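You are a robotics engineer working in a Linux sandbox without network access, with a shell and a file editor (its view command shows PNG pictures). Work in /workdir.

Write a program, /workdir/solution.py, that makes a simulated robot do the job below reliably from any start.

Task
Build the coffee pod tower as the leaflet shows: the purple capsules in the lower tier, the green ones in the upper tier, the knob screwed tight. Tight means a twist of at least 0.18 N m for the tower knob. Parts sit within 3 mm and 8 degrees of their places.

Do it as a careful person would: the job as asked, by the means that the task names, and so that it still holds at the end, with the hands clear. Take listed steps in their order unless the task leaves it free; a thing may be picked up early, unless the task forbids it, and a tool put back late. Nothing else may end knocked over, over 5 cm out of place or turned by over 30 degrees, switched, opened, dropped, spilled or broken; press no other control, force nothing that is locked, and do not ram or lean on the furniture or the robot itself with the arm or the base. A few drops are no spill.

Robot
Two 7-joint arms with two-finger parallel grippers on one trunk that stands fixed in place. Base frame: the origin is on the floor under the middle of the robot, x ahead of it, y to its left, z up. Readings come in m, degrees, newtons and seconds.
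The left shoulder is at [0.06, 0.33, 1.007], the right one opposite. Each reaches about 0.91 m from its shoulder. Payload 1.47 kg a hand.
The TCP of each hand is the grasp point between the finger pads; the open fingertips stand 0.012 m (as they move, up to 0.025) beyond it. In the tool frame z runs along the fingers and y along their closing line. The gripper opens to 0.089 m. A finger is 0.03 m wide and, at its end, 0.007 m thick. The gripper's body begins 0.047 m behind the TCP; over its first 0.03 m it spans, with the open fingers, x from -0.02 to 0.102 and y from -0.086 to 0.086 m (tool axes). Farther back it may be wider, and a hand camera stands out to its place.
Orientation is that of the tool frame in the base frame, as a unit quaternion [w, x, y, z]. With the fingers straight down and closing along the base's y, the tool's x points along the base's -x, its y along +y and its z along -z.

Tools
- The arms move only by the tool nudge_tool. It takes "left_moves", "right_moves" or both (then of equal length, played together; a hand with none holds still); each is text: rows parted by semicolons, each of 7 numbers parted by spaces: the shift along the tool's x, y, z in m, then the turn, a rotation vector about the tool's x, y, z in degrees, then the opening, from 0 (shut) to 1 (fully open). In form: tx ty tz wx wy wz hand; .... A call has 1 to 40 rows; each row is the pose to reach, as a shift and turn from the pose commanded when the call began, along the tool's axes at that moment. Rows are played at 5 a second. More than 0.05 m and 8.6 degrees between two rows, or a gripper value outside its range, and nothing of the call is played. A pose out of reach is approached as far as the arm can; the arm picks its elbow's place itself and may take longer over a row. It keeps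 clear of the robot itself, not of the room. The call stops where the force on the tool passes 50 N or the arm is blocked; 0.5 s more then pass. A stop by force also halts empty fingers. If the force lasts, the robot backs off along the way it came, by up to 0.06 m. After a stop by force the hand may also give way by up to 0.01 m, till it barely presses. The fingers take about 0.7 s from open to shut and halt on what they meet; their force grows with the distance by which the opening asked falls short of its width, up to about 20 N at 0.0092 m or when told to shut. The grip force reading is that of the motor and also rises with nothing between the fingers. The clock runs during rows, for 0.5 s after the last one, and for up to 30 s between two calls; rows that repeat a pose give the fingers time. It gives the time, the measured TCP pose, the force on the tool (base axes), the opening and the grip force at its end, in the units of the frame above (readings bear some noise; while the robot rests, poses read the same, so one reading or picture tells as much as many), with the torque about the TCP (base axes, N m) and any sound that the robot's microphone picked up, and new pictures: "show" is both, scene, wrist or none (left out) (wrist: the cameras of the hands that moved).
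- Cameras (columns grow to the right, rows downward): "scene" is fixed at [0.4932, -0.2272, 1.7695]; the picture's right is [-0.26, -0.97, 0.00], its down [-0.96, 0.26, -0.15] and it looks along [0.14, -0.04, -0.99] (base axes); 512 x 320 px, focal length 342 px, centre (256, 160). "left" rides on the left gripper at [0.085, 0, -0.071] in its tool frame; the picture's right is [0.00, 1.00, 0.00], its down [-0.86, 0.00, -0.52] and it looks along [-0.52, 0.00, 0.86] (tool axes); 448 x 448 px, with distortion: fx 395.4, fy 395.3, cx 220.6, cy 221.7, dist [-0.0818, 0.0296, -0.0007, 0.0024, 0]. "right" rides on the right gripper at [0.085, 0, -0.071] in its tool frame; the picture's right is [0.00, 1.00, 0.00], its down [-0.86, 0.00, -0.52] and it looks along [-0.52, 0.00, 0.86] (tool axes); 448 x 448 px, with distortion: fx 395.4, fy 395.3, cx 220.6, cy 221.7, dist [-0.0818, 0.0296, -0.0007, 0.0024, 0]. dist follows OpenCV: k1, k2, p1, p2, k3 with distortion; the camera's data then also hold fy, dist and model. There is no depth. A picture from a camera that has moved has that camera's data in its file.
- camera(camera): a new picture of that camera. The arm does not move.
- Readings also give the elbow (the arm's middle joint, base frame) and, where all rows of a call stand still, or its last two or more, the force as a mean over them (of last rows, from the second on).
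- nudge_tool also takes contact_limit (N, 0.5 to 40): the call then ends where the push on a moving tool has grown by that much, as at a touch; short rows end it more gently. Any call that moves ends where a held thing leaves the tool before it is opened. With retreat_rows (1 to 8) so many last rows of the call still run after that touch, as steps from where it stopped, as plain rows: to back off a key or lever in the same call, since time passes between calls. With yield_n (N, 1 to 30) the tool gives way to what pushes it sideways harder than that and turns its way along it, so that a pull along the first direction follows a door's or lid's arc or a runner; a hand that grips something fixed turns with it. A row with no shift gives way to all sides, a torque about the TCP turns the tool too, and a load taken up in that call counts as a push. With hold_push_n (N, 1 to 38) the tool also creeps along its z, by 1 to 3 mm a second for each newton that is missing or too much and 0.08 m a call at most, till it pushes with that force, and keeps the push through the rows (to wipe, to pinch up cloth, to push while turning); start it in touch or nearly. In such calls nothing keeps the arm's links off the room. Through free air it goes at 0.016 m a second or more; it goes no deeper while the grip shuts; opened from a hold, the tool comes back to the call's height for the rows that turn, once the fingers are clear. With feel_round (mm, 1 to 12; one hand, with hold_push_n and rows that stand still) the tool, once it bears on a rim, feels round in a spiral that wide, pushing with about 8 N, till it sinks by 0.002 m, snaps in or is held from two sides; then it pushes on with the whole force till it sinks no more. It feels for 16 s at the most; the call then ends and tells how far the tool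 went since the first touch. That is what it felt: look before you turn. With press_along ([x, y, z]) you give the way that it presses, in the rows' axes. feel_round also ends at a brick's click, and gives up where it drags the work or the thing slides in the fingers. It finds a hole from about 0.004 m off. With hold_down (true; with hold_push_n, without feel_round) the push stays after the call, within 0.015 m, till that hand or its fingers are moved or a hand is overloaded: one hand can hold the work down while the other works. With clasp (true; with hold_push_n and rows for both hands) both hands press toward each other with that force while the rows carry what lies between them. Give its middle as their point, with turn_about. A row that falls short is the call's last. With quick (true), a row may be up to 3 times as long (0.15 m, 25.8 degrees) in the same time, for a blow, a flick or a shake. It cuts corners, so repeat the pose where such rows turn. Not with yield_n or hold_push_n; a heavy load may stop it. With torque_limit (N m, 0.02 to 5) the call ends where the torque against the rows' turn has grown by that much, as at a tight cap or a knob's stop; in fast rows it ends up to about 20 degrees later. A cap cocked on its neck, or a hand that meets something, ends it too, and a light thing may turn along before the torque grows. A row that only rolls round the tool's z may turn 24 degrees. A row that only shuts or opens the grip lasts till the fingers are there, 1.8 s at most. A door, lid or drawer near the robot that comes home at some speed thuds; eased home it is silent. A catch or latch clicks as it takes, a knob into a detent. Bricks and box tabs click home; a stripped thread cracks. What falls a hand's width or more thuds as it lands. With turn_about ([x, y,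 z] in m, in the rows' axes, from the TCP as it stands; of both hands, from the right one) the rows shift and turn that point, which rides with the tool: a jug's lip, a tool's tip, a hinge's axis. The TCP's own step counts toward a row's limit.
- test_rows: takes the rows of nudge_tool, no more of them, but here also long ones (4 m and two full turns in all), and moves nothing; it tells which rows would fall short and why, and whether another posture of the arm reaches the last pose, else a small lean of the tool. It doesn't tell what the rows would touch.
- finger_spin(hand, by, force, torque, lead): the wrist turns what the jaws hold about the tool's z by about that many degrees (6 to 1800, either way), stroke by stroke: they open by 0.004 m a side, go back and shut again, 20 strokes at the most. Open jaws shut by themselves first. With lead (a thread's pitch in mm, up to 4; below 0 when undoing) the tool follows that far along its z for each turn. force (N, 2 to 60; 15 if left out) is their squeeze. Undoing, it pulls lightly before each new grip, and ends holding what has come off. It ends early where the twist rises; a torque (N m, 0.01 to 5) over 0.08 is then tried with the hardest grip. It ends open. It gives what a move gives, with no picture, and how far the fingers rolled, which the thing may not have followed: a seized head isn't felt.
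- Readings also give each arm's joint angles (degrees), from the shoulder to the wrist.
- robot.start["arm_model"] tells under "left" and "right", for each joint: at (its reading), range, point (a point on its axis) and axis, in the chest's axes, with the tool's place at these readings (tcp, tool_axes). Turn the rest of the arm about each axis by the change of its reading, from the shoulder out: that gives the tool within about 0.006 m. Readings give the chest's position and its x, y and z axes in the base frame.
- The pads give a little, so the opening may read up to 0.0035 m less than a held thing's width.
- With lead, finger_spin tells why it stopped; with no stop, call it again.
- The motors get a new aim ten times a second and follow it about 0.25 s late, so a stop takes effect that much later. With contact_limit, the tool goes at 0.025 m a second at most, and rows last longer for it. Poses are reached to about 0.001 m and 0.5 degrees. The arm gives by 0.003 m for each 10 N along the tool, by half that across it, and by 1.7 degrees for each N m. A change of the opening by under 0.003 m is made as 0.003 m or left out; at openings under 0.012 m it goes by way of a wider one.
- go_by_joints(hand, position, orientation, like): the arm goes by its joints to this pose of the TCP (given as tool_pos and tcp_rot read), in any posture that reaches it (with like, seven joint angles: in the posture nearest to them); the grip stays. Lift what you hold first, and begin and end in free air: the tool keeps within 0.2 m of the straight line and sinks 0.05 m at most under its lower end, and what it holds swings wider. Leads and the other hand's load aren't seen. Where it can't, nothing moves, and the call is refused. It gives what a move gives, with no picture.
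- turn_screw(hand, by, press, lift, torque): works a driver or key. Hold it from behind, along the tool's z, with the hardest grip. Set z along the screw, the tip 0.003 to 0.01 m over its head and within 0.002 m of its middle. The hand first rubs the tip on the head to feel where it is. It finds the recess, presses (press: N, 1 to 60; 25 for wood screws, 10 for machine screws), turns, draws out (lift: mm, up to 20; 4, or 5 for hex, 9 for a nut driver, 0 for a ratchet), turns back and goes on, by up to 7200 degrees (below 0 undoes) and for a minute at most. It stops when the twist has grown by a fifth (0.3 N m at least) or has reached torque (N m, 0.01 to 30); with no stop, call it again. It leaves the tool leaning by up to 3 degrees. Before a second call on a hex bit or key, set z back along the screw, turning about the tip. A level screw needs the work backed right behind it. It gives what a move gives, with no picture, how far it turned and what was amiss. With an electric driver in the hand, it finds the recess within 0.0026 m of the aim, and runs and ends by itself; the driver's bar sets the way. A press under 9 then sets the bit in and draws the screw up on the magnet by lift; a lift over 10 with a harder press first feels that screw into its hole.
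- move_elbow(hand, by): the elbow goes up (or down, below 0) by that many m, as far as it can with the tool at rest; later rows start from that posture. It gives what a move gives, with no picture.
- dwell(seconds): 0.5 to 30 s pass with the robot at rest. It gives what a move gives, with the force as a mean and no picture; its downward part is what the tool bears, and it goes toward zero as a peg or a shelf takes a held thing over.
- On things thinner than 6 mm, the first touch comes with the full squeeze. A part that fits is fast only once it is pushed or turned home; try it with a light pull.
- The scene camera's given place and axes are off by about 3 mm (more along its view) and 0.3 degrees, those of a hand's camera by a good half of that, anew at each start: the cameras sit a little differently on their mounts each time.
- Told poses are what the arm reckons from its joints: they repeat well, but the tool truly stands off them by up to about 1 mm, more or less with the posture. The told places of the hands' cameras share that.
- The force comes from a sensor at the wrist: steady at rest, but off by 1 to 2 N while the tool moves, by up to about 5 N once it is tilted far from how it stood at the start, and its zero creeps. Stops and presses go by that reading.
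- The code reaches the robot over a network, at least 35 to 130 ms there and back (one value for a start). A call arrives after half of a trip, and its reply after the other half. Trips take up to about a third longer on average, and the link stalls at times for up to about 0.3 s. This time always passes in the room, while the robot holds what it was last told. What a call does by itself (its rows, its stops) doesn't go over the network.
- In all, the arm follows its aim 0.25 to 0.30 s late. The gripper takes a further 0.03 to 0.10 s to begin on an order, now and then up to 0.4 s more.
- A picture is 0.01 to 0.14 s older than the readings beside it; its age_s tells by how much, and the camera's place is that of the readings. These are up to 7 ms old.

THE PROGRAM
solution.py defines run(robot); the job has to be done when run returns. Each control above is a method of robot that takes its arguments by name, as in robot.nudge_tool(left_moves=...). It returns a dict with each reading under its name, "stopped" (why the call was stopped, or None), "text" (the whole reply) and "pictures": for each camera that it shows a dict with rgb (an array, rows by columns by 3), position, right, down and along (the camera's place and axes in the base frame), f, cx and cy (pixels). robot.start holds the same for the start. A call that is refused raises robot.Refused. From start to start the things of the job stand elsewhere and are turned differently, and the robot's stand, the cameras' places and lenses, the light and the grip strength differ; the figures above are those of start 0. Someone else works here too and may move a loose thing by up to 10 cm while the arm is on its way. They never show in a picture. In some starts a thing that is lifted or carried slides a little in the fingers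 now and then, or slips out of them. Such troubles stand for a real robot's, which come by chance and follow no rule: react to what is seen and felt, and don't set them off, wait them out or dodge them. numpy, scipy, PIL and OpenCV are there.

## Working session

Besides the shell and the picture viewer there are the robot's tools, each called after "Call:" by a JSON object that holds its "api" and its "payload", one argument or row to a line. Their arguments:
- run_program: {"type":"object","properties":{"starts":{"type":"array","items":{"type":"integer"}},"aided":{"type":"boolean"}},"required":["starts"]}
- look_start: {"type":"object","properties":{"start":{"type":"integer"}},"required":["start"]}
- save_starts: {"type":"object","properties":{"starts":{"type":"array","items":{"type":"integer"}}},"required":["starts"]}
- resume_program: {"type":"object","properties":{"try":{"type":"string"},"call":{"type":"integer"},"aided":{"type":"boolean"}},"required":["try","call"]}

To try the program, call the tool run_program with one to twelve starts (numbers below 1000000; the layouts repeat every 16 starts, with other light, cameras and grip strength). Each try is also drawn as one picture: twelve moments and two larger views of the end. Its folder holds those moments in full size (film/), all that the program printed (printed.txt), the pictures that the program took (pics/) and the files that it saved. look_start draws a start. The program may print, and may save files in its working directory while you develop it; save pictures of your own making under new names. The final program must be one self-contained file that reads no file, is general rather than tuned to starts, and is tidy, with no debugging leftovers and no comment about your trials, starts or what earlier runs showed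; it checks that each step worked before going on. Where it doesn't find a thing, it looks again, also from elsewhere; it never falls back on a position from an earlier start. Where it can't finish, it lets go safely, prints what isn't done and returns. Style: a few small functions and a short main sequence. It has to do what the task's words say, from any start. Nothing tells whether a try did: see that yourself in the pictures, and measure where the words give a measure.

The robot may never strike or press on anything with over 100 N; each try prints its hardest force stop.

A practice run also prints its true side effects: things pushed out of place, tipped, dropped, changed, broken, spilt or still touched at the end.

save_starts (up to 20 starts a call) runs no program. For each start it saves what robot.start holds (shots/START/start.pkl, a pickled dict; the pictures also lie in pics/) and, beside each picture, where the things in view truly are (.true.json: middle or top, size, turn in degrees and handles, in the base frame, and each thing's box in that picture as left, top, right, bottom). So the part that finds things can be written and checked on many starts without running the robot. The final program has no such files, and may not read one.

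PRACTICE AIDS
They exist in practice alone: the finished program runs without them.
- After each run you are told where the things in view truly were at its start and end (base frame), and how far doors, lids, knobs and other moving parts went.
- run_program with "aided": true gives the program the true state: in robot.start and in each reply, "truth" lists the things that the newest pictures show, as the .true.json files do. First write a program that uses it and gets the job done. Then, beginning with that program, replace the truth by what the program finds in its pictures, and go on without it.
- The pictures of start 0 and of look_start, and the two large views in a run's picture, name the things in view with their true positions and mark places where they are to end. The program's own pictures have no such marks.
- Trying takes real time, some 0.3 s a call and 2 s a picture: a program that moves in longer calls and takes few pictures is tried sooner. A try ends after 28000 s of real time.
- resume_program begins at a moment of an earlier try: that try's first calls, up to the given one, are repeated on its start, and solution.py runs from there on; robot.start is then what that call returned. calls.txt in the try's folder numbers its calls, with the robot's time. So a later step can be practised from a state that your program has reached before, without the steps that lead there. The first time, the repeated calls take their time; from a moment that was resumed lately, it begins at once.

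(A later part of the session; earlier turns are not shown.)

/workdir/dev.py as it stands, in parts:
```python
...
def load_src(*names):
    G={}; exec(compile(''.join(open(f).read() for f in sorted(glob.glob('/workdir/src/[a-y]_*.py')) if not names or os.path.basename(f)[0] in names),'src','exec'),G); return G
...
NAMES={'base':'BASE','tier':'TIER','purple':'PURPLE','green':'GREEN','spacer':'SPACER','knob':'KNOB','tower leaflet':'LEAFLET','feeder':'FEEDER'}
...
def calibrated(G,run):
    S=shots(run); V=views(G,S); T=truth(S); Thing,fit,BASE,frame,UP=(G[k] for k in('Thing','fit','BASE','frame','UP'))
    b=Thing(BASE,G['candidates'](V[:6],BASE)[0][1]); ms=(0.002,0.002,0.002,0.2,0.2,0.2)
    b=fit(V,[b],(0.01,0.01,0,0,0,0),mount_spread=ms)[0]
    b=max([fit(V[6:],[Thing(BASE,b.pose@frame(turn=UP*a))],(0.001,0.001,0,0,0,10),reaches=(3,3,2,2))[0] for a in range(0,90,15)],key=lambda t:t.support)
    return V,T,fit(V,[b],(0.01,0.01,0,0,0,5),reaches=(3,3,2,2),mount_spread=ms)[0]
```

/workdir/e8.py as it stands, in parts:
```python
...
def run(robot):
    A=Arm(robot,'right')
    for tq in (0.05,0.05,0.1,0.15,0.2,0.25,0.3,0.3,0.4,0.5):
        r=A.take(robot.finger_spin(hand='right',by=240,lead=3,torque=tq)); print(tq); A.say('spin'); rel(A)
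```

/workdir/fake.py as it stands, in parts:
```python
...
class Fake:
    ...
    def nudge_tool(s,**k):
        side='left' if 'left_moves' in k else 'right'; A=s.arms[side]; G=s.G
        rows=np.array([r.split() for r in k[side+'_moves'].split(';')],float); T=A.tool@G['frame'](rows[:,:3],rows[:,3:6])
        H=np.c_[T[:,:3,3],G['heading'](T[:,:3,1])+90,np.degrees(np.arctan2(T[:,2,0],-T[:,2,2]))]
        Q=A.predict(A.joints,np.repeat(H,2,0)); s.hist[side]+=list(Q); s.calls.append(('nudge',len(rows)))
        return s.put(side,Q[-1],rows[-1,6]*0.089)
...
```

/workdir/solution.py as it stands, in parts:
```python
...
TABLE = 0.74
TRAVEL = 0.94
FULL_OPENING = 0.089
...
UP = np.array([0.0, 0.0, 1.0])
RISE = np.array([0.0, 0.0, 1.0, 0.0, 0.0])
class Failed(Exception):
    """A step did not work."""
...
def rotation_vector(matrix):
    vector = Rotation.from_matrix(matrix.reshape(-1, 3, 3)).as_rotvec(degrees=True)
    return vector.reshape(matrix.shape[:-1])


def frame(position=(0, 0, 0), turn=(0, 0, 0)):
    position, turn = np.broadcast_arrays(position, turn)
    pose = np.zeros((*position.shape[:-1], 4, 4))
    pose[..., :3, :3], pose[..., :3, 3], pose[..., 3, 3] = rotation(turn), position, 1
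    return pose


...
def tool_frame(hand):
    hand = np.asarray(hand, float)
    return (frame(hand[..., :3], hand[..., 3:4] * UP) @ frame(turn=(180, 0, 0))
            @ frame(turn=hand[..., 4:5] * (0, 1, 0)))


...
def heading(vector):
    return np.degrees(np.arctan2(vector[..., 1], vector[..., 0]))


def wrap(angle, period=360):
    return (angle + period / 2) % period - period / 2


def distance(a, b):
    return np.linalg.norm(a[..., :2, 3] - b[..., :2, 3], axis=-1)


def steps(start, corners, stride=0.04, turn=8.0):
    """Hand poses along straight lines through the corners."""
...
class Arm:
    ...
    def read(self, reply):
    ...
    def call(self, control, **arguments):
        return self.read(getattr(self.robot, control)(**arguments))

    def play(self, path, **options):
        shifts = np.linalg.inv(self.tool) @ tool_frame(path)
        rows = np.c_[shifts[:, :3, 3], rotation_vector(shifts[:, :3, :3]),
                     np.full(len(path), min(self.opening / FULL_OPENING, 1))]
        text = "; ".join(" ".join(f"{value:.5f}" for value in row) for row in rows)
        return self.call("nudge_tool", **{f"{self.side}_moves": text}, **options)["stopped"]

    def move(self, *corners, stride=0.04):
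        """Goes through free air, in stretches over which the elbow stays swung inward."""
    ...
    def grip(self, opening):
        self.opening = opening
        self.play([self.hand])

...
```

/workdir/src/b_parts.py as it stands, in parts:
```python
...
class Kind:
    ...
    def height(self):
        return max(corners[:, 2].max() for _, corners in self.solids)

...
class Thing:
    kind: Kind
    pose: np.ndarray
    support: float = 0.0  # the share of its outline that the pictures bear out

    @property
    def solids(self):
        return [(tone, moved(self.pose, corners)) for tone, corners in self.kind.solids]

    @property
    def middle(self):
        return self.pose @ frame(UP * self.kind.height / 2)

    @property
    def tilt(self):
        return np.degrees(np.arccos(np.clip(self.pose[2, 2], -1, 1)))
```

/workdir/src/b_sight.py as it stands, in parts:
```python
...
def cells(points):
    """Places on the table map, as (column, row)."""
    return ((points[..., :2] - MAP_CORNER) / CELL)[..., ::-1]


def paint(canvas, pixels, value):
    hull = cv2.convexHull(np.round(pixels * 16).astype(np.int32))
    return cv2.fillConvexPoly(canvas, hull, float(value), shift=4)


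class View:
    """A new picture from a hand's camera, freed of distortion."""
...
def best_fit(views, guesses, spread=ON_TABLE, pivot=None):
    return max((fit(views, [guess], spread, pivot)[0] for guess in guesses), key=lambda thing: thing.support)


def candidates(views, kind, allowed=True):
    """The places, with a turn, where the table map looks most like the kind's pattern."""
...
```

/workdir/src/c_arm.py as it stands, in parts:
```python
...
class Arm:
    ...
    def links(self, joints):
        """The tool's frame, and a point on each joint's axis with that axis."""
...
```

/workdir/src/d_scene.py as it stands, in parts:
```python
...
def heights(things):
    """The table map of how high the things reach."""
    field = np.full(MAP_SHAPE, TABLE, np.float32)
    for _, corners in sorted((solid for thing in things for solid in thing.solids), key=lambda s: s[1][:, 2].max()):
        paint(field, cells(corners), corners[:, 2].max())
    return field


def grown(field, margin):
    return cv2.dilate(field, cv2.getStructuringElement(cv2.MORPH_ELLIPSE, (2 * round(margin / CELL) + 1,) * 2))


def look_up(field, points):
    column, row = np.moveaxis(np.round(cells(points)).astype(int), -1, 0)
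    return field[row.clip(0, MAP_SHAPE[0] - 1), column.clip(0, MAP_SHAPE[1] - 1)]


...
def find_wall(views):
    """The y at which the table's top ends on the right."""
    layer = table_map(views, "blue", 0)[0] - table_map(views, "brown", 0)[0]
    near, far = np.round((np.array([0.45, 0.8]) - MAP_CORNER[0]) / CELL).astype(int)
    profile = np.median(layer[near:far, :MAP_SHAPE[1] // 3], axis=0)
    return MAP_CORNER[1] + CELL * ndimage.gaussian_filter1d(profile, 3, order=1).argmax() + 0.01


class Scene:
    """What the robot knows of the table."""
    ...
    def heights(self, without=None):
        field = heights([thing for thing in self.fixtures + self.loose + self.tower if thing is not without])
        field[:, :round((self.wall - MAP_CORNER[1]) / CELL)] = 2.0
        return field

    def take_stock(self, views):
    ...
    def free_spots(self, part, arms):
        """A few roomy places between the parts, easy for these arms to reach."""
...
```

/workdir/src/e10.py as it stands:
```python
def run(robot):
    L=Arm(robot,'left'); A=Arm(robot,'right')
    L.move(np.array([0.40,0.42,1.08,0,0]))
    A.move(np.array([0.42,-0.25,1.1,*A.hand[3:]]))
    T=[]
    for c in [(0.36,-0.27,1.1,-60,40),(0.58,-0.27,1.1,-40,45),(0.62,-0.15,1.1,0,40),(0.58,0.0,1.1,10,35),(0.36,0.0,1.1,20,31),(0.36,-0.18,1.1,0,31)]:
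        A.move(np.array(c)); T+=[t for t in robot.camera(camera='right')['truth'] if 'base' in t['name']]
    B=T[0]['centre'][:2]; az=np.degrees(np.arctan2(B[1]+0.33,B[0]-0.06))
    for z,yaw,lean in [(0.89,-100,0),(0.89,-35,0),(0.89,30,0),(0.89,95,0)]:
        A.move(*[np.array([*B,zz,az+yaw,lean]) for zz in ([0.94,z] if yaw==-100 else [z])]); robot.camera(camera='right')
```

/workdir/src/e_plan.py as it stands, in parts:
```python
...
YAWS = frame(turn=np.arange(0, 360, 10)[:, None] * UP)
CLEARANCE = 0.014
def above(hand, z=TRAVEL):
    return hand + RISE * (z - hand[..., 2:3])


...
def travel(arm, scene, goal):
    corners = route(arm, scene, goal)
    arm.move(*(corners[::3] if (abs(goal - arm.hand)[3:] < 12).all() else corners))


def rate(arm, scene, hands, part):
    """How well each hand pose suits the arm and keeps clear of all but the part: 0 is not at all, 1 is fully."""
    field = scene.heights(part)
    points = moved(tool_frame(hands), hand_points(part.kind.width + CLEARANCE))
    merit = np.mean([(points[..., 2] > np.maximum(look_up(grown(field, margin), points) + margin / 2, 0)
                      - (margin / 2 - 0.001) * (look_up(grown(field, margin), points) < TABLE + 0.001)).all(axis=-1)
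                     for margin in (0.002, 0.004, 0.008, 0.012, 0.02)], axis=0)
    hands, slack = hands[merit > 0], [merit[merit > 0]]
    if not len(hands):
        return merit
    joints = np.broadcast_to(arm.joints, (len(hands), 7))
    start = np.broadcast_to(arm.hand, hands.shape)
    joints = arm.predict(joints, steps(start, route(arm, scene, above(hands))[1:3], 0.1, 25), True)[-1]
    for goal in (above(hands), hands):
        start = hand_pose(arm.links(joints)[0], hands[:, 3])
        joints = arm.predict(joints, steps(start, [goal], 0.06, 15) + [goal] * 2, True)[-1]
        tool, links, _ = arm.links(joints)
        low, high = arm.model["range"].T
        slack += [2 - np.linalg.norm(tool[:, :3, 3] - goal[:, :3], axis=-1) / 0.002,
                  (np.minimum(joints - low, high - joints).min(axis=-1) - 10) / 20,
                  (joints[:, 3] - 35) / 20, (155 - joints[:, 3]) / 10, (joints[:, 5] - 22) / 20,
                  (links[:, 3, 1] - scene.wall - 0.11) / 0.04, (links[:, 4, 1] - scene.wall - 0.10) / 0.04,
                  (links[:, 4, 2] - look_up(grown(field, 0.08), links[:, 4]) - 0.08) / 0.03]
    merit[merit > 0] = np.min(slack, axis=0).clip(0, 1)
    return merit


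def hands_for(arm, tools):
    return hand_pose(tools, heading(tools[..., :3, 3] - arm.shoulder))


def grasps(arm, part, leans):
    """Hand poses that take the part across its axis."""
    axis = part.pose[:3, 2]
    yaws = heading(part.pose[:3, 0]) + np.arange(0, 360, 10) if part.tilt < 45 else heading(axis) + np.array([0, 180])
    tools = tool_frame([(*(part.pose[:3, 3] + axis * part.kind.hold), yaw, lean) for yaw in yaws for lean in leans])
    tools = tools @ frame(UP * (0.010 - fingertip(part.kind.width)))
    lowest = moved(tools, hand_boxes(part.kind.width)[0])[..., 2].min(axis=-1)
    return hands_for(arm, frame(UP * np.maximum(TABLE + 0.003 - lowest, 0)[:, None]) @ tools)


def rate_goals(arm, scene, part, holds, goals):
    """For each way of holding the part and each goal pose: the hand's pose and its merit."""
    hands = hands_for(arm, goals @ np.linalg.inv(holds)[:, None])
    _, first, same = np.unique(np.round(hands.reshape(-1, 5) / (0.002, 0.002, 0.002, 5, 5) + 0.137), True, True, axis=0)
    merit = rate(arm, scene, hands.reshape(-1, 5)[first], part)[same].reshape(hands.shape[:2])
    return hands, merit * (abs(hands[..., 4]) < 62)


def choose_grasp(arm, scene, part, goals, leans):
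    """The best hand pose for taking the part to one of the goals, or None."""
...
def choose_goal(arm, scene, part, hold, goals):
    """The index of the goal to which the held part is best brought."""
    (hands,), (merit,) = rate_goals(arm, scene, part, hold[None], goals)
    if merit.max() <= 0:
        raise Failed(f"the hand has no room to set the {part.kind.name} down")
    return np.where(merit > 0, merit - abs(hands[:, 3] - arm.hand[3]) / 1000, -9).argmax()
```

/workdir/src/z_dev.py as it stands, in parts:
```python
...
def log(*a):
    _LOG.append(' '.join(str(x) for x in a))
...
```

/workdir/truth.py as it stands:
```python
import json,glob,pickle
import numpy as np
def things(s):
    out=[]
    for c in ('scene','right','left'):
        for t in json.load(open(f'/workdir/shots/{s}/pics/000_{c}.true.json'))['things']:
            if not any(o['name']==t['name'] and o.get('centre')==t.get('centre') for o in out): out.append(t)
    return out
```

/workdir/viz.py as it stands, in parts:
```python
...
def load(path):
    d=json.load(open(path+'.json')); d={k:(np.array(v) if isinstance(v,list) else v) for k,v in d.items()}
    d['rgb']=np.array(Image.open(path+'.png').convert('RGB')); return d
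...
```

```bash
cd /workdir && python3 - <<'E'
s=open('src/e_plan.py').read()
old=s[s.index("    merit = np.mean([(points[..., 2]"):s.index("    hands, slack = hands[merit")]
new='''    guards = [grown(field + (field > TABLE + 0.001) * margin / 2, margin) for margin in (0.002, 0.004, 0.008, 0.012, 0.02)]
    merit = (points[..., 2:] > look_up(np.dstack(guards), points) + 0.001).all(axis=1).mean(axis=1)
'''
s=s.replace(old,new)
open('src/e_plan.py','w').write(s)
E
cat > src/f_job.py <<'E'


# ---------------------------------------------------------------- handling

UPRIGHT_LEANS, TIPPING_LEANS = range(-20, 41, 10), (-45, -35, -30, 45, 50, 55, 60)


def lower(arm, z, limit=3):
    """Goes straight down to a height, or to a touch, and tells how far it stays above that height."""
    arm.play(steps(arm.hand, [above(arm.hand, z)], 0.004)[:40], contact_limit=limit)
    return arm.hand[2] - z


def check_grip(arm, part):
    if not -0.006 < arm.width - part.kind.width < 0.002:
        raise Failed(f"the {part.kind.name} is not in the fingers")


def pick(arm, scene, part, goals, leans):
    """Takes the part so that it can go to one of the goals; gives its pose in the hand."""
    for looked in (False, True):
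        grasp = choose_grasp(arm, scene, part, goals, leans)
        if grasp is None:
            return None
        arm.opening = FULL_OPENING
        travel(arm, scene, above(grasp))
        if not looked:
            turns = part.kind.guesses if part.tilt < 45 else (0,)
            seen = best_fit([View(arm)], [Thing(part.kind, part.pose @ frame(turn=turn * UP)) for turn in turns])
            log("  pick look", part.kind.name, seen.pose[:3, 3], "shift", (seen.pose - part.pose)[:2, 3] * 1000, "%.2f" % seen.support)
            if seen.support < 0.3:
                raise Failed(f"the {part.kind.name} is no longer where it was")
            part.pose = seen.pose
    log("  grasp", grasp)
    arm.opening = part.kind.width + CLEARANCE
    arm.move(grasp + 0.04 * RISE)
    if lower(arm, grasp[2]) > 0.003 and lower(arm, grasp[2]) > 0.003:
        raise Failed(f"the hand met something on its way to the {part.kind.name}")
    arm.grip(part.kind.width - (0.006 if part.kind.solids is CAPSULE else 0.012))
    check_grip(arm, part)
    scene.loose.remove(part)
    return np.linalg.inv(tool_frame(grasp)) @ part.pose


def see_in_hand(view, part, hold):
    """The held part's pose in the hand, as the picture shows it."""
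    across, axis = view.tool[:3, 1], view.tool[:3, :3] @ hold[:3, 2]
    pivot = view.tool @ hold @ frame(UP * part.kind.hold)
    pivot[:3, :3] = np.c_[np.cross(across, axis), across, axis]
    held = fit([view], [Thing(part.kind, view.tool @ hold)], (0.004, 0.0007, 0.004, 0, 6, 4), pivot)[0]
    change = np.linalg.inv(pivot) @ held.pose @ np.linalg.inv(view.tool @ hold) @ pivot
    log("  in hand", change[:3, 3] * 1000, rotation_vector(change[:3, :3]), "%.2f" % held.support)
    view.hidden = held.solids
    return np.linalg.inv(view.tool) @ held.pose


def bring(arm, scene, part, hold, goals):
    """Carries the part over the best of the goals and looks; gives the view, the hold and that goal's index."""
    index = choose_goal(arm, scene, part, hold, goals)
    travel(arm, scene, above(hands_for(arm, goals[index] @ np.linalg.inv(hold))))
    check_grip(arm, part)
    view = View(arm)
    return view, see_in_hand(view, part, hold), index


def approach(arm, scene, part, hold, goal):
    """Brings the part to just over what lies under the goal; gives the hand's height for the goal."""
    hand = hands_for(arm, goal @ np.linalg.inv(hold))
    beneath = look_up(grown(scene.heights(), part.kind.radius), goal[:3, 3])
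    log("  place", hand)
    arm.move(above(hand), hand + RISE * (max(beneath - goal[2, 3], 0) + 0.012))
    return hand[2]


def let_go(arm, part):
    arm.grip(part.kind.width + CLEARANCE)
    arm.move(above(arm.hand))


def put_down(arm, scene, part, hold, goals):
    _, hold, index = bring(arm, scene, part, hold, goals)
    lower(arm, approach(arm, scene, part, hold, goals[index]) - 0.001, 1.5)
    check_grip(arm, part)
    part.pose = arm.tool @ hold
    part.pose = frame(UP * (goals[index][2, 3] - part.pose[2, 3])) @ goals[index] if False else goals[index]
    let_go(arm, part)
    scene.loose.append(part)


def feel_for_hole(arm):
    down = arm.tool[:3, :3].T @ -UP
    arm.play([arm.hand] * 5, hold_push_n=4, feel_round=2, press_along=down.tolist())


def insert(arm, part, z):
    """Lowers the part into its seat, feeling for the way in where it catches."""
    yaw = arm.hand[3]
    for turn in (0, 0, 5, -5, 10, -10):
        gap = lower(arm, z - 0.0005)
        check_grip(arm, part)
        log("  gap", gap)
        if gap < 0.003:
            return
        if turn:
            arm.move(np.array([*arm.hand[:3] + 0.003 * UP, yaw + turn, arm.hand[4]]))
        feel_for_hole(arm)
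    raise Failed(f"the {part.kind.name} does not go into its place")


def see_tower(view, scene):
    tower = fit([view], scene.tower, (0.003, 0.003, 0, 0, 0, 2), frame(scene.tower[0].pose[:3, 3]))
    log("  tower shift", (tower[0].pose - scene.tower[0].pose)[:2, 3] * 1000, "%.1f" % wrap(heading(tower[0].pose[:3, 0]) - heading(scene.tower[0].pose[:3, 0])), "%.2f" % tower[0].support)
    if tower[0].support < 0.2:
        raise Failed("the tower is no longer where it was")
    scene.tower = tower


def seats(scene, kind, carrier, place):
    """The poses that a part may take on the tower."""
    seat = scene.tower[carrier].pose @ frame(np.array(place) / 1000)
    if kind in (TIER, SPACER):
        seat[:3, :3] = scene.tower[0].pose[:3, :3]
        return seat @ YAWS[::9]
    return seat @ YAWS


def check_seated(arm, scene, part):
    """Looks whether the part sits in its place, and counts it to the tower."""
    view = View(arm)
    scene.tower.append(part)
    see_tower(view, scene)
    part = scene.tower.pop()
    seen = fit([view], [part], (0.003, 0.003, 0, 0, 0, 4))[0]
    log("  seated", (seen.pose - part.pose)[:2, 3] * 1000, "%.1f" % wrap(heading(seen.pose[:3, 0]) - heading(part.pose[:3, 0])), "%.2f" % seen.support)
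    if seen.support < 0.25 or distance(seen.pose, part.pose) > 0.004:
        raise Failed(f"the {part.kind.name} does not sit in its place")
    part.pose[:3, :3] = seen.pose[:3, :3]
    scene.tower.append(part)


def screw_tight(arm, scene):
    pose = arm.hand.copy()
    pose[2], pose[4] = scene.tower[7].pose[2, 3] + 0.088, 0
    for _ in range(6):
        reply = arm.call("finger_spin", hand=arm.side, by=720, lead=3, torque=0.25)
        arm.opening = KNOB.width + CLEARANCE
        if "twist" in (reply["stopped"] or ""):
            return
        arm.move(pose)
    raise Failed("the knob does not get tight")


def shift_aside(arms, scene, part):
    """Moves a part that is hard to take to a roomy place, with the other arm if need be."""
    right, left = arms
    turn = heading(part.pose[:3, 2]) if part.tilt > 45 else 0
    at_origin = frame(turn=-turn * UP) @ frame(-part.pose[:3, 3] * (1, 1, 0) - TABLE * UP) @ part.pose
    turns = YAWS[3:13:3] if part.tilt > 45 else YAWS
    for users in (arms[:1], arms):
        arm = users[-1]
        goals = (frame(scene.free_spots(part, users))[:, None] @ turns @ at_origin).reshape(-1, 4, 4)
        if arm is left:
            park(right, scene)
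        hold = pick(arm, scene, part, goals, UPRIGHT_LEANS)
        if hold is not None:
            put_down(arm, scene, part, hold, goals)
        if arm is left:
            park(left, scene)
        if hold is not None:
            return
    raise Failed(f"neither hand can take the {part.kind.name}")


def take(arms, scene, part, goals, leans):
    hold = pick(arms[0], scene, part, goals, leans)
    if hold is None:
        shift_aside(arms, scene, part)
        hold = pick(arms[0], scene, part, goals, leans)
    if hold is None:
        raise Failed(f"the hand has no room to take the {part.kind.name}")
    return hold


def add_part(arms, scene, kind, carrier, place):
    arm = arms[0]
    parts = [part for part in scene.loose if part.kind is kind]
    if not parts:
        raise Failed(f"no {kind.name} is to be seen")
    part = min(parts, key=lambda part: (part.tilt > 45, distance(part.pose, scene.tower[0].pose)))
    if part.tilt > 45:
        spots = (frame(scene.free_spots(part, [arm]))[:, None] @ YAWS[::2]).reshape(-1, 4, 4)
        put_down(arm, scene, part, take(arms, scene, part, spots, TIPPING_LEANS), spots)
    goals = seats(scene, kind, carrier, place)
    if kind is KNOB:
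        hold = take(arms, scene, part, goals, (0,))
    else:
        hold = take(arms, scene, part, goals, UPRIGHT_LEANS)
    view, hold, index = bring(arm, scene, part, hold, goals)
    see_tower(view, scene)
    part.pose = seats(scene, kind, carrier, place)[index]
    insert(arm, part, approach(arm, scene, part, hold, part.pose))
    if kind is KNOB:
        screw_tight(arm, scene)
        part.pose = part.pose @ frame(-0.010 * UP)
    let_go(arm, part)
    check_seated(arm, scene, part)


# ---------------------------------------------------------------- the job

VIEWPOINTS = np.array([(0.42, -0.25, 1.1, -70, 40), (0.58, -0.25, 1.1, -40, 45), (0.62, -0.15, 1.1, 0, 40),
                       (0.58, 0.02, 1.1, 20, 35), (0.42, 0.02, 1.1, 30, 31), (0.42, -0.18, 1.1, 0, 31)])
MOUNT_SPREAD = (0.002, 0.002, 0.002, 0.2, 0.2, 0.2)


def park(arm, scene):
    arm.opening = FULL_OPENING
    travel(arm, scene, np.array([0.40, 0.42 if arm.side == "left" else -0.26, 1.08, 0, 0]))


def survey(arm, scene):
    arm.opening = FULL_OPENING
    travel(arm, scene, VIEWPOINTS[0])
    views = []
    for viewpoint in VIEWPOINTS:
        if views:
            arm.move(viewpoint)
        views.append(View(arm))
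    return views


def find_base(arm, scene, views):
    """Measures the base and its post from all round, and with them the camera's place on the hand."""
    base = fit(views, [Thing(BASE, candidates(views, BASE)[0][1])], (0.01, 0.01, 0, 0, 0, 0), mount_spread=MOUNT_SPREAD)[0]
    ahead, close = heading(base.pose[:3, 3] - arm.shoulder), []
    travel(arm, scene, np.array([*base.pose[:2, 3], TRAVEL, ahead - 100, 0]))
    for turn in (-100, -35, 30, 95):
        arm.move(np.array([*base.pose[:2, 3], 0.89, ahead + turn, 0]))
        close.append(View(arm))
    base = fit(views + close, [base], (0.01, 0.01, 0, 0, 0, 0), mount_spread=MOUNT_SPREAD)[0]
    base = max((fit(close, [Thing(BASE, base.pose @ frame(turn=turn * UP))], (0.001, 0.001, 0, 0, 0, 10),
                    reaches=(3, 3, 2, 2))[0] for turn in range(0, 90, 15)), key=lambda thing: thing.support)
    scene.tower = fit(views + close, [base], (0.01, 0.01, 0, 0, 0, 5), reaches=(3, 3, 2, 2), mount_spread=MOUNT_SPREAD)
    log("  base", base.pose[:3, 3], heading(base.pose[:3, 0]), base.support, "mount", arm.mount[:3, 3] * 1000)


def run(robot):
    arms, scene = (Arm(robot, "right"), Arm(robot, "left")), Scene()
    park(arms[1], scene)
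    views = survey(arms[0], scene)
    scene.wall = find_wall(views)
    find_base(arms[0], scene, views)
    scene.take_stock(views)
    for step in LEAFLET_STEPS:
        for attempt in range(3):
            try:
                log("STEP", step[0].name)
                add_part(arms, scene, *step)
                break
            except Failed as failure:
                log("FAILED", failure)
                print(step[0].name, failure)
                if arms[0].opening < arms[0].width - 0.003:
                    return
                arms[0].grip(min(arms[0].width + CLEARANCE, FULL_OPENING))
                scene.take_stock(survey(arms[0], scene))
        else:
            return
    park(arms[0], scene)
E
cat > build.sh <<'E'
#!/bin/sh
# dev build: with logging
cat /workdir/src/[a-y]_*.py /workdir/src/z_dev.py > /workdir/solution.py
E
chmod +x build.sh; rm src/e10.py
cat > t.py <<'E'
# offline: plan every pick of every layout with true poses
from dev import *
import time,sys
from truth import things
from fake import Fake
G=load_src(); G['log']=lambda *a:None; globals().update({k:G[k] for k in G if not k.startswith('_')})
def scene_from(s):
    T=things(s); sc=Scene(); sc.wall=WALL[s]
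    for t in T:
        n=t['name']
        if 'centre' not in t: continue
        c=np.array([*t['centre'][:2],TABLE]); P=frame(c,UP*t['yaw'])
        if 'base' in n: sc.tower.append(Thing(BASE,P))
        elif n=='label': lab=c
        elif 'feeder' in n: fc=c
        elif 'tower leaflet' in n: pass
        elif 'knob' in n: sc.loose.append(Thing(KNOB,P@frame(turn=UP*180)@frame((-0.0215,0,0.015),(0,90,0))))
        else:
            for k in('tier','purple','green','spacer'):
                if k in n: sc.loose.append(Thing(G[NAMES[k]],P))
    sc.fixtures.append(Thing(FEEDER,frame(lab)))
    if s in LEAF: sc.fixtures.append(Thing(LEAFLET,LEAF[s]))
    paint(sc.area,cells(np.array([t.pose[:3,3] for t in sc.tower+sc.loose])),1)
    return sc
E
python3 - <<'E'
from truth import things
for s in range(16):
    T=things(s); print(s,[ (t['name'],t['centre'],t['yaw']) for t in T if 'leaflet' in t['name'] and 'tower' in t['name'] or t['name']=='label'])
E
```

```text
0 [('label', [0.66, 0.065, 0.815], -90.0)]
1 [('label', [0.56, 0.115, 0.815], -90.0)]
2 [('label', [0.51, 0.115, 0.815], -90.0)]
3 [('label', [0.611, 0.165, 0.815], -90.0)]
4 [('label', [0.561, 0.165, 0.815], -90.0)]
5 [('label', [0.51, 0.165, 0.815], -90.0)]
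6 [('label', [0.66, 0.165, 0.815], -90.0)]
7 [('label', [0.51, 0.065, 0.815], -90.0)]
8 [('label', [0.511, 0.165, 0.815], -90.0)]
9 [('label', [0.61, 0.165, 0.815], -90.0)]
10 [('label', [0.561, 0.115, 0.815], -90.0)]
11 [('label', [0.611, 0.165, 0.815], -90.0)]
12 [('label', [0.561, 0.115, 0.815], -90.0)]
13 [('label', [0.56, 0.165, 0.815], -90.0)]
14 [('label', [0.561, 0.065, 0.815], -90.0)]
15 [('label', [0.611, 0.165, 0.815], -90.0)]
```

```bash
cd /workdir && cat > offline.py <<'E'
# kinematic dry run of the whole job on recorded scenes, with perception stubbed
from dev import *
import time,sys,os,pickle,types
from fake import Fake
from truth import things
G=load_src(); G['log']=lambda *a:None
g=types.SimpleNamespace(**G)
def scene_of(run):
    f=f'/workdir/v/scene_{run}.pkl'
    if not os.path.exists(f):
        V,T,b=calibrated(G,run); sc=g.Scene(); sc.tower=[b]; sc.take_stock(V[:6])
        pickle.dump((sc.wall,sc.area,[[(t.kind.name,t.pose) for t in l] for l in (sc.fixtures,sc.loose,sc.tower)]),open(f,'wb'))
    sc=g.Scene(); sc.wall,sc.area,L=pickle.load(open(f,'rb')); K={G[n].name:G[n] for n in NAMES.values()}
    sc.fixtures,sc.loose,sc.tower=[[g.Thing(K[n],p,1) for n,p in l] for l in L]
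    return sc
def dry(run):
    sc=scene_of(run); F=Fake(G,int(run.split('start')[1])%16); arms=(g.Arm(F,'right'),g.Arm(F,'left')); out=[]
    H=dict(G)
    G.update(View=lambda arm:None,best_fit=lambda v,gs:g.Thing(gs[0].kind,gs[0].pose,1),see_in_hand=lambda v,p,h:h,see_tower=lambda v,s:None,
             check_seated=lambda a,s,p:s.tower.append(p),check_grip=lambda a,p:None,screw_tight=lambda a,s:None)
    def lg(*a):
        if a[0] in('  grasp','  place'):
            h=a[1]; out.append('%s(%.0f,%.0f)'%(a[0][2],h[3]-g.heading(h[:3]-arms[0].shoulder),h[4]))
    G['log']=lg
    g.park(arms[1],sc); g.travel(arms[0],sc,g.VIEWPOINTS[0])
    for v in g.VIEWPOINTS: arms[0].move(v)
    t0=time.time()
    for st in g.LEAFLET_STEPS:
        out.append('| '+st[0].name[:3])
        try: g.add_part(arms,sc,*st)
        except g.Failed as e: out.append('FAILED '+str(e)); break
    G.update(H)
    Q=np.array(F.hist['right']); L=arms[0].links(Q)[1]
    print(run,'%.0fs'%(time.time()-t0),len(F.calls),'calls',sum(c[1] for c in F.calls if c[0]=='nudge'),'rows; qmin',Q.min(0).round(),'qmax',Q.max(0).round(),'elbow %.3f W %.3f'%(L[:,3,1].min()-sc.wall,L[:,4,1].min()-sc.wall),'left',len(F.hist['left']),'\n   ',' '.join(out),flush=True)
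for run in sys.argv[1:]: dry(run)
E
sed -i 's/Q=A.predict(A.joints,np.repeat(H,2,0))/Q=A.predict(A.joints,np.repeat(H,2,0))/' fake.py
export OMP_NUM_THREADS=1; (python3 offline.py 012_start0 012_start5 > v/o0.txt 2>&1 & python3 offline.py 012_start6 012_start7 > v/o1.txt 2>&1; wait); cat v/o0.txt v/o1.txt
```

```text
012_start0 22s 160 calls 845 rows; qmin [-155.  -64.   32.   48.  -27.   24. -125.] qmax [-14. -18. 141. 143.  95.  91. 147.] elbow 0.289 W 0.133 left 52 
    | tie g(34,40) p(43,40) | pur g(25,10) p(20,10) | pur g(23,0) p(-31,0) | pur g(101,-10) p(-114,-10) | pur g(-127,10) p(-44,10) | spa g(-61,0) p(-97,0) | tie g(-40,30) p(-48,30) | gre g(-34,10) p(-51,10) | gre g(-131,0) p(-114,0) | gre g(-115,20) p(-34,20) | gre g(-23,10) p(-60,10) | kno g(-25,10) p(9,10) FAILED the hand has no room to take the knob
012_start5 21s 180 calls 893 rows; qmin [-124.  -61.   32.   76.  -26.   32. -141.] qmax [-14. -17. 124. 151. 101.  98. 166.] elbow 0.201 W 0.141 left 56 
    | tie g(-82,40) p(-129,40) | pur g(-165,0) p(-150,-0) | pur g(53,-10) p(115,-10) | pur g(-122,40) p(45,40) | pur g(12,0) p(108,0) | spa g(-40,-20) p(-28,-20) | tie g(-58,0) p(-118,0) | gre g(-141,10) p(-140,10) | gre g(-44,-20) p(-54,-20) | gre g(-19,0) p(34,0) | gre g(5,0) p(108,0) | kno FAILED neither hand can take the knob
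012_start6 26s 191 calls 1001 rows; qmin [-160.  -72.   32.   34.  -27.   30. -136.] qmax [-14. -18. 145. 141. 104.  97. 173.] elbow 0.190 W 0.120 left 224 
    | tie g(18,40) p(78,40) | pur g(-23,0) p(-47,-0) | pur g(-113,0) p(-121,0) | pur g(-88,10) p(-50,10) | pur g(-27,10) p(25,10) | spa g(-30,20) p(-3,20) g(-23,0) p(17,0) | tie g(24,30) p(37,30) | gre g(-0,20) p(4,20) | gre g(-38,0) p(-37,0) | gre g(13,0) p(49,-0) | gre g(108,-10) p(120,-10) | kno g(-146,-30) p(-85,60) g(-83,0) p(-93,-0)
012_start7 20s 151 calls 812 rows; qmin [-144.  -56.   32.   67.  -27.   29. -149.] qmax [-14. -15. 132. 151. 119.  93. 141.] elbow 0.296 W 0.130 left 56 
    | tie g(35,40) p(14,40) | pur g(22,-20) p(70,-20) | pur g(-152,10) p(-41,10) | pur g(3,0) p(57,0) | pur g(78,-20) p(117,-20) | spa g(115,0) p(123,0) | tie g(102,0) p(113,-0) | gre g(61,0) p(60,0) | gre g(-44,0) p(-31,0) | gre g(110,-20) p(66,-20) | gre g(5,0) p(47,-0) | kno FAILED neither hand can take the knob
```

```bash
cd /workdir && python3 - <<'E'
s=open('src/b_parts.py').read()
s=s.replace('''bear out

    @property
    def solids''','''bear out
    endwise: bool = False  # whether it is to be held by its ends

    @property
    def width(self):
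        return self.kind.height if self.endwise else self.kind.width

    @property
    def solids''')
open('src/b_parts.py','w').write(s)
for f in ('e_plan','f_job'):
    s=open(f'src/{f}.py').read().replace('part.kind.width','part.width'); open(f'src/{f}.py','w').write(s)
s=open('src/e_plan.py').read()
old=s[s.index('    """Hand poses that take the part across'):s.index("    tools = tools @ frame(UP * (0.010")]
new='''    """Hand poses that take the part between the fingers."""
    axis = part.pose[:3, 2]
    centre = part.pose[:3, 3] + axis * (part.width / 2 if part.endwise else part.kind.hold)
    yaws = heading(axis) + np.array([0, 180]) + 90 * part.endwise
    if part.tilt < 45:
        yaws = heading(part.pose[:3, 0]) + np.arange(0, 360, 10)
    tools = tool_frame([(*centre, yaw, lean) for yaw in yaws for lean in leans])
'''
s=s.replace(old,new); open('src/e_plan.py','w').write(s)
s=open('src/f_job.py').read()
old=s[s.index('    across, axis = view.tool[:3, 1]'):s.index("    held = fit([view]")]
new='''    pitch = np.degrees(np.arctan2(hold[0, 2], hold[2, 2]))
    pivot = view.tool @ frame(hold[:3, 3] + hold[:3, 2] * part.kind.hold, (0, pitch, 0))
'''
s=s.replace(old,new)
old=s[s.index('    for users in (arms[:1], arms):'):s.index('def take(')]
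new='''    for users in (arms[:1], arms):
        arm = users[-1]
        goals = (frame(scene.free_spots(part, users))[:, None] @ turns @ at_origin).reshape(-1, 4, 4)
        for part.endwise in {False, part.tilt > 45}:
            if choose_grasp(arm, scene, part, goals, SHIFTING_LEANS) is not None:
                if arm is left:
                    park(right, scene)
                put_down(arm, scene, part, pick(arm, scene, part, goals, SHIFTING_LEANS), goals)
                part.endwise = False
                return park(left, scene) if arm is left else None
    raise Failed(f"neither hand can take the {part.kind.name}")


'''
s=s.replace(old,new).replace("UPRIGHT_LEANS, TIPPING_LEANS = range(-20, 41, 10),","UPRIGHT_LEANS, SHIFTING_LEANS, TIPPING_LEANS = range(-20, 41, 10), range(-30, 51, 10),")
s=s.replace("""    part.pose = arm.tool @ hold
    part.pose = frame(UP * (goals[index][2, 3] - part.pose[2, 3])) @ goals[index] if False else goals[index]
""","    part.pose = goals[index]\n")
open('src/f_job.py','w').write(s)
E
cat > t.py <<'E'
import sys; sys.argv=sys.argv[:1]
from offline import *
sc=scene_of('012_start0'); F=Fake(G,0); arm=g.Arm(F,'right'); g.travel(arm,sc,g.VIEWPOINTS[0]); g.travel(arm,sc,g.VIEWPOINTS[5])
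sc.loose=[]; K=g.KNOB
for xy in ((0.5,-0.2),(0.45,-0.35),(0.6,-0.1)):
  print(xy)
  for yaw in range(0,360,30):
    p=g.Thing(K,g.frame((*xy,0.74),g.UP*yaw)@g.frame((-0.03,0,0.015),(0,90,0)))
    h=g.grasps(arm,p,g.TIPPING_LEANS); m=g.rate(arm,sc,h,p)
    spots=(g.frame(np.array([[*xy,0.74]]))[:,None]@g.YAWS[::2]).reshape(-1,4,4)
    e,em=g.rate_goals(arm,sc,p,np.linalg.inv(g.tool_frame(h))@p.pose,spots)
    print(yaw,' '.join('%d>%d:%.1f/%.1f'%(a[4],round(b[0,4]),c,d.max()) for a,b,c,d in zip(h,e,m,em) if abs(b[0,4])<62))
print(sc.free_spots(p,[arm]))
E
python3 t.py
```

```text
(0.5, -0.2)
0 -45>45:0.0/1.0 -35>55:1.0/1.0 -29>60:1.0/1.0 45>-45:0.0/1.0 50>-40:0.0/1.0 55>-35:0.0/1.0 59>-30:0.0/1.0
30 -45>45:0.0/1.0 -35>55:1.0/1.0 -29>60:1.0/1.0 45>-45:0.6/1.0 50>-40:0.5/1.0 55>-35:0.1/1.0 59>-30:0.0/1.0
60 -45>45:0.0/1.0 -35>55:1.0/1.0 -29>60:1.0/1.0 45>-45:1.0/1.0 50>-40:1.0/1.0 55>-35:1.0/1.0 59>-30:1.0/1.0
90 -45>45:0.0/1.0 -35>55:1.0/1.0 -29>60:1.0/1.0 45>-45:1.0/1.0 50>-40:1.0/1.0 55>-35:1.0/1.0 59>-30:1.0/1.0
120 -45>45:0.0/1.0 -35>55:0.3/1.0 -29>60:0.3/1.0 45>-45:0.5/1.0 50>-40:0.7/1.0 55>-35:0.9/1.0 59>-30:1.0/1.0
150 -45>45:0.0/1.0 -35>55:0.0/1.0 -29>60:0.0/1.0 45>-45:0.0/1.0 50>-40:0.0/1.0 55>-35:0.0/1.0 59>-30:0.0/1.0
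180 -45>45:0.0/1.0 -35>55:0.0/1.0 -29>60:0.0/1.0 45>-45:0.0/1.0 50>-40:0.0/1.0 55>-35:0.0/1.0 59>-30:0.0/1.0
210 -45>45:0.0/1.0 -35>55:0.7/1.0 -29>60:0.7/1.0 45>-45:0.2/1.0 50>-40:0.0/1.0 55>-35:0.0/1.0 59>-30:0.0/1.0
240 -45>45:0.0/1.0 -35>55:1.0/1.0 -29>60:1.0/1.0 45>-45:1.0/1.0 50>-40:1.0/1.0 55>-35:0.8/1.0 59>-30:0.6/1.0
270 -45>45:0.0/1.0 -35>55:1.0/1.0 -29>60:1.0/1.0 45>-45:0.7/1.0 50>-40:0.6/1.0 55>-35:0.4/1.0 59>-30:0.3/1.0
300 -45>45:0.0/1.0 -35>55:1.0/1.0 -29>60:1.0/1.0 45>-45:0.2/1.0 50>-40:0.1/1.0 55>-35:0.1/1.0 59>-30:0.1/1.0
330 -45>45:0.0/1.0 -35>55:1.0/1.0 -29>60:1.0/1.0 45>-45:0.0/1.0 50>-40:0.0/1.0 55>-35:0.0/1.0 59>-30:0.0/1.0
(0.45, -0.35)
0 -45>45:0.0/1.0 -35>55:1.0/1.0 -29>60:1.0/1.0 45>-45:0.4/1.0 50>-40:0.4/1.0 55>-35:0.3/1.0 59>-30:0.3/1.0
30 -45>45:0.0/1.0 -35>55:1.0/1.0 -29>60:1.0/1.0 45>-45:1.0/1.0 50>-40:1.0/1.0 55>-35:1.0/1.0 59>-30:1.0/1.0
60 -45>45:0.0/1.0 -35>55:1.0/1.0 -29>60:1.0/1.0 45>-45:1.0/1.0 50>-40:1.0/1.0 55>-35:1.0/1.0 59>-30:1.0/1.0
90 -45>45:0.0/1.0 -35>55:0.6/1.0 -29>60:0.6/1.0 45>-45:0.9/1.0 50>-40:1.0/1.0 55>-35:1.0/1.0 59>-30:1.0/1.0
120 -45>45:0.0/1.0 -35>55:0.0/1.0 -29>60:0.0/1.0 45>-45:0.0/1.0 50>-40:0.0/1.0 55>-35:0.0/1.0 59>-30:0.0/1.0
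150 -45>45:0.0/1.0 -35>55:0.0/1.0 -29>60:0.0/1.0 45>-45:0.0/1.0 50>-40:0.0/1.0 55>-35:0.0/1.0 59>-30:0.0/1.0
180 -45>45:0.0/1.0 -35>55:0.0/1.0 -29>60:0.0/1.0 45>-45:0.0/1.0 50>-40:0.0/1.0 55>-35:0.0/1.0 59>-30:0.0/1.0
210 -45>45:0.0/1.0 -35>55:0.0/1.0 -29>60:0.0/1.0 45>-45:0.0/1.0 50>-40:0.0/1.0 55>-35:0.0/1.0 59>-30:0.0/1.0
240 -45>45:0.0/1.0 -35>55:0.9/1.0 -29>60:0.9/1.0 45>-45:0.2/1.0 50>-40:0.0/1.0 55>-35:0.0/1.0 59>-30:0.0/1.0
270 -45>45:0.0/1.0 -35>55:0.2/1.0 -29>60:0.7/1.0 45>-45:0.0/1.0 50>-40:0.0/1.0 55>-35:0.0/1.0 59>-30:0.0/1.0
300 -45>45:0.0/1.0 -35>55:0.5/1.0 -29>60:1.0/1.0 45>-45:0.0/1.0 50>-40:0.0/1.0 55>-35:0.0/1.0 59>-30:0.0/1.0
330 -45>45:0.0/1.0 -35>55:1.0/1.0 -29>60:1.0/1.0 45>-45:0.0/1.0 50>-40:0.0/1.0 55>-35:0.0/1.0 59>-30:0.0/1.0
(0.6, -0.1)
0 -45>45:0.0/1.0 -35>55:0.0/1.0 -29>60:0.0/1.0 45>-45:0.0/1.0 50>-40:0.0/1.0 55>-35:0.0/1.0 59>-30:0.0/1.0
30 -45>45:0.0/1.0 -35>55:0.0/1.0 -29>60:0.0/1.0 45>-45:0.0/1.0 50>-40:0.0/1.0 55>-35:0.0/1.0 59>-30:0.0/1.0
60 -45>45:0.0/1.0 -35>55:0.0/1.0 -29>60:0.0/1.0 45>-45:0.0/1.0 50>-40:0.0/1.0 55>-35:0.0/1.0 59>-30:0.0/1.0
90 -45>45:0.0/1.0 -35>55:0.0/1.0 -29>60:0.0/1.0 45>-45:0.0/1.0 50>-40:0.0/1.0 55>-35:0.0/1.0 59>-30:0.0/1.0
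120 -45>45:0.0/1.0 -35>55:0.8/1.0 -29>60:0.8/1.0 45>-45:0.6/1.0 50>-40:0.4/1.0 55>-35:0.2/1.0 59>-30:0.0/1.0
150 -45>45:0.0/1.0 -35>55:0.0/1.0 -29>60:0.0/1.0 45>-45:0.0/1.0 50>-40:0.0/1.0 55>-35:0.0/1.0 59>-30:0.2/1.0
180 -45>45:0.0/1.0 -35>55:0.0/1.0 -29>60:0.0/1.0 45>-45:0.0/1.0 50>-40:0.0/1.0 55>-35:0.0/1.0 59>-30:0.0/1.0
210 -45>45:0.0/1.0 -35>55:0.4/1.0 -29>60:0.4/1.0 45>-45:0.5/1.0 50>-40:0.5/1.0 55>-35:0.5/1.0 59>-30:0.2/1.0
240 -45>45:0.0/1.0 -35>55:1.0/1.0 -29>60:1.0/1.0 45>-45:1.0/1.0 50>-40:1.0/1.0 55>-35:1.0/1.0 59>-30:1.0/1.0
270 -45>45:0.0/1.0 -35>55:1.0/1.0 -29>60:1.0/1.0 45>-45:1.0/1.0 50>-40:1.0/1.0 55>-35:1.0/1.0 59>-30:1.0/1.0
300 -45>45:0.0/1.0 -35>55:0.8/1.0 -29>60:1.0/1.0 45>-45:0.9/1.0 50>-40:0.7/1.0 55>-35:0.6/1.0 59>-30:0.2/1.0
330 -45>45:0.0/1.0 -35>55:0.0/1.0 -29>60:0.6/1.0 45>-45:0.0/1.0 50>-40:0.0/1.0 55>-35:0.0/1.0 59>-30:0.0/1.0
[[ 0.564 -0.156  0.74 ]
 [ 0.568 -0.408  0.74 ]
 [ 0.546 -0.194  0.74 ]
 [ 0.6   -0.134  0.74 ]]
```

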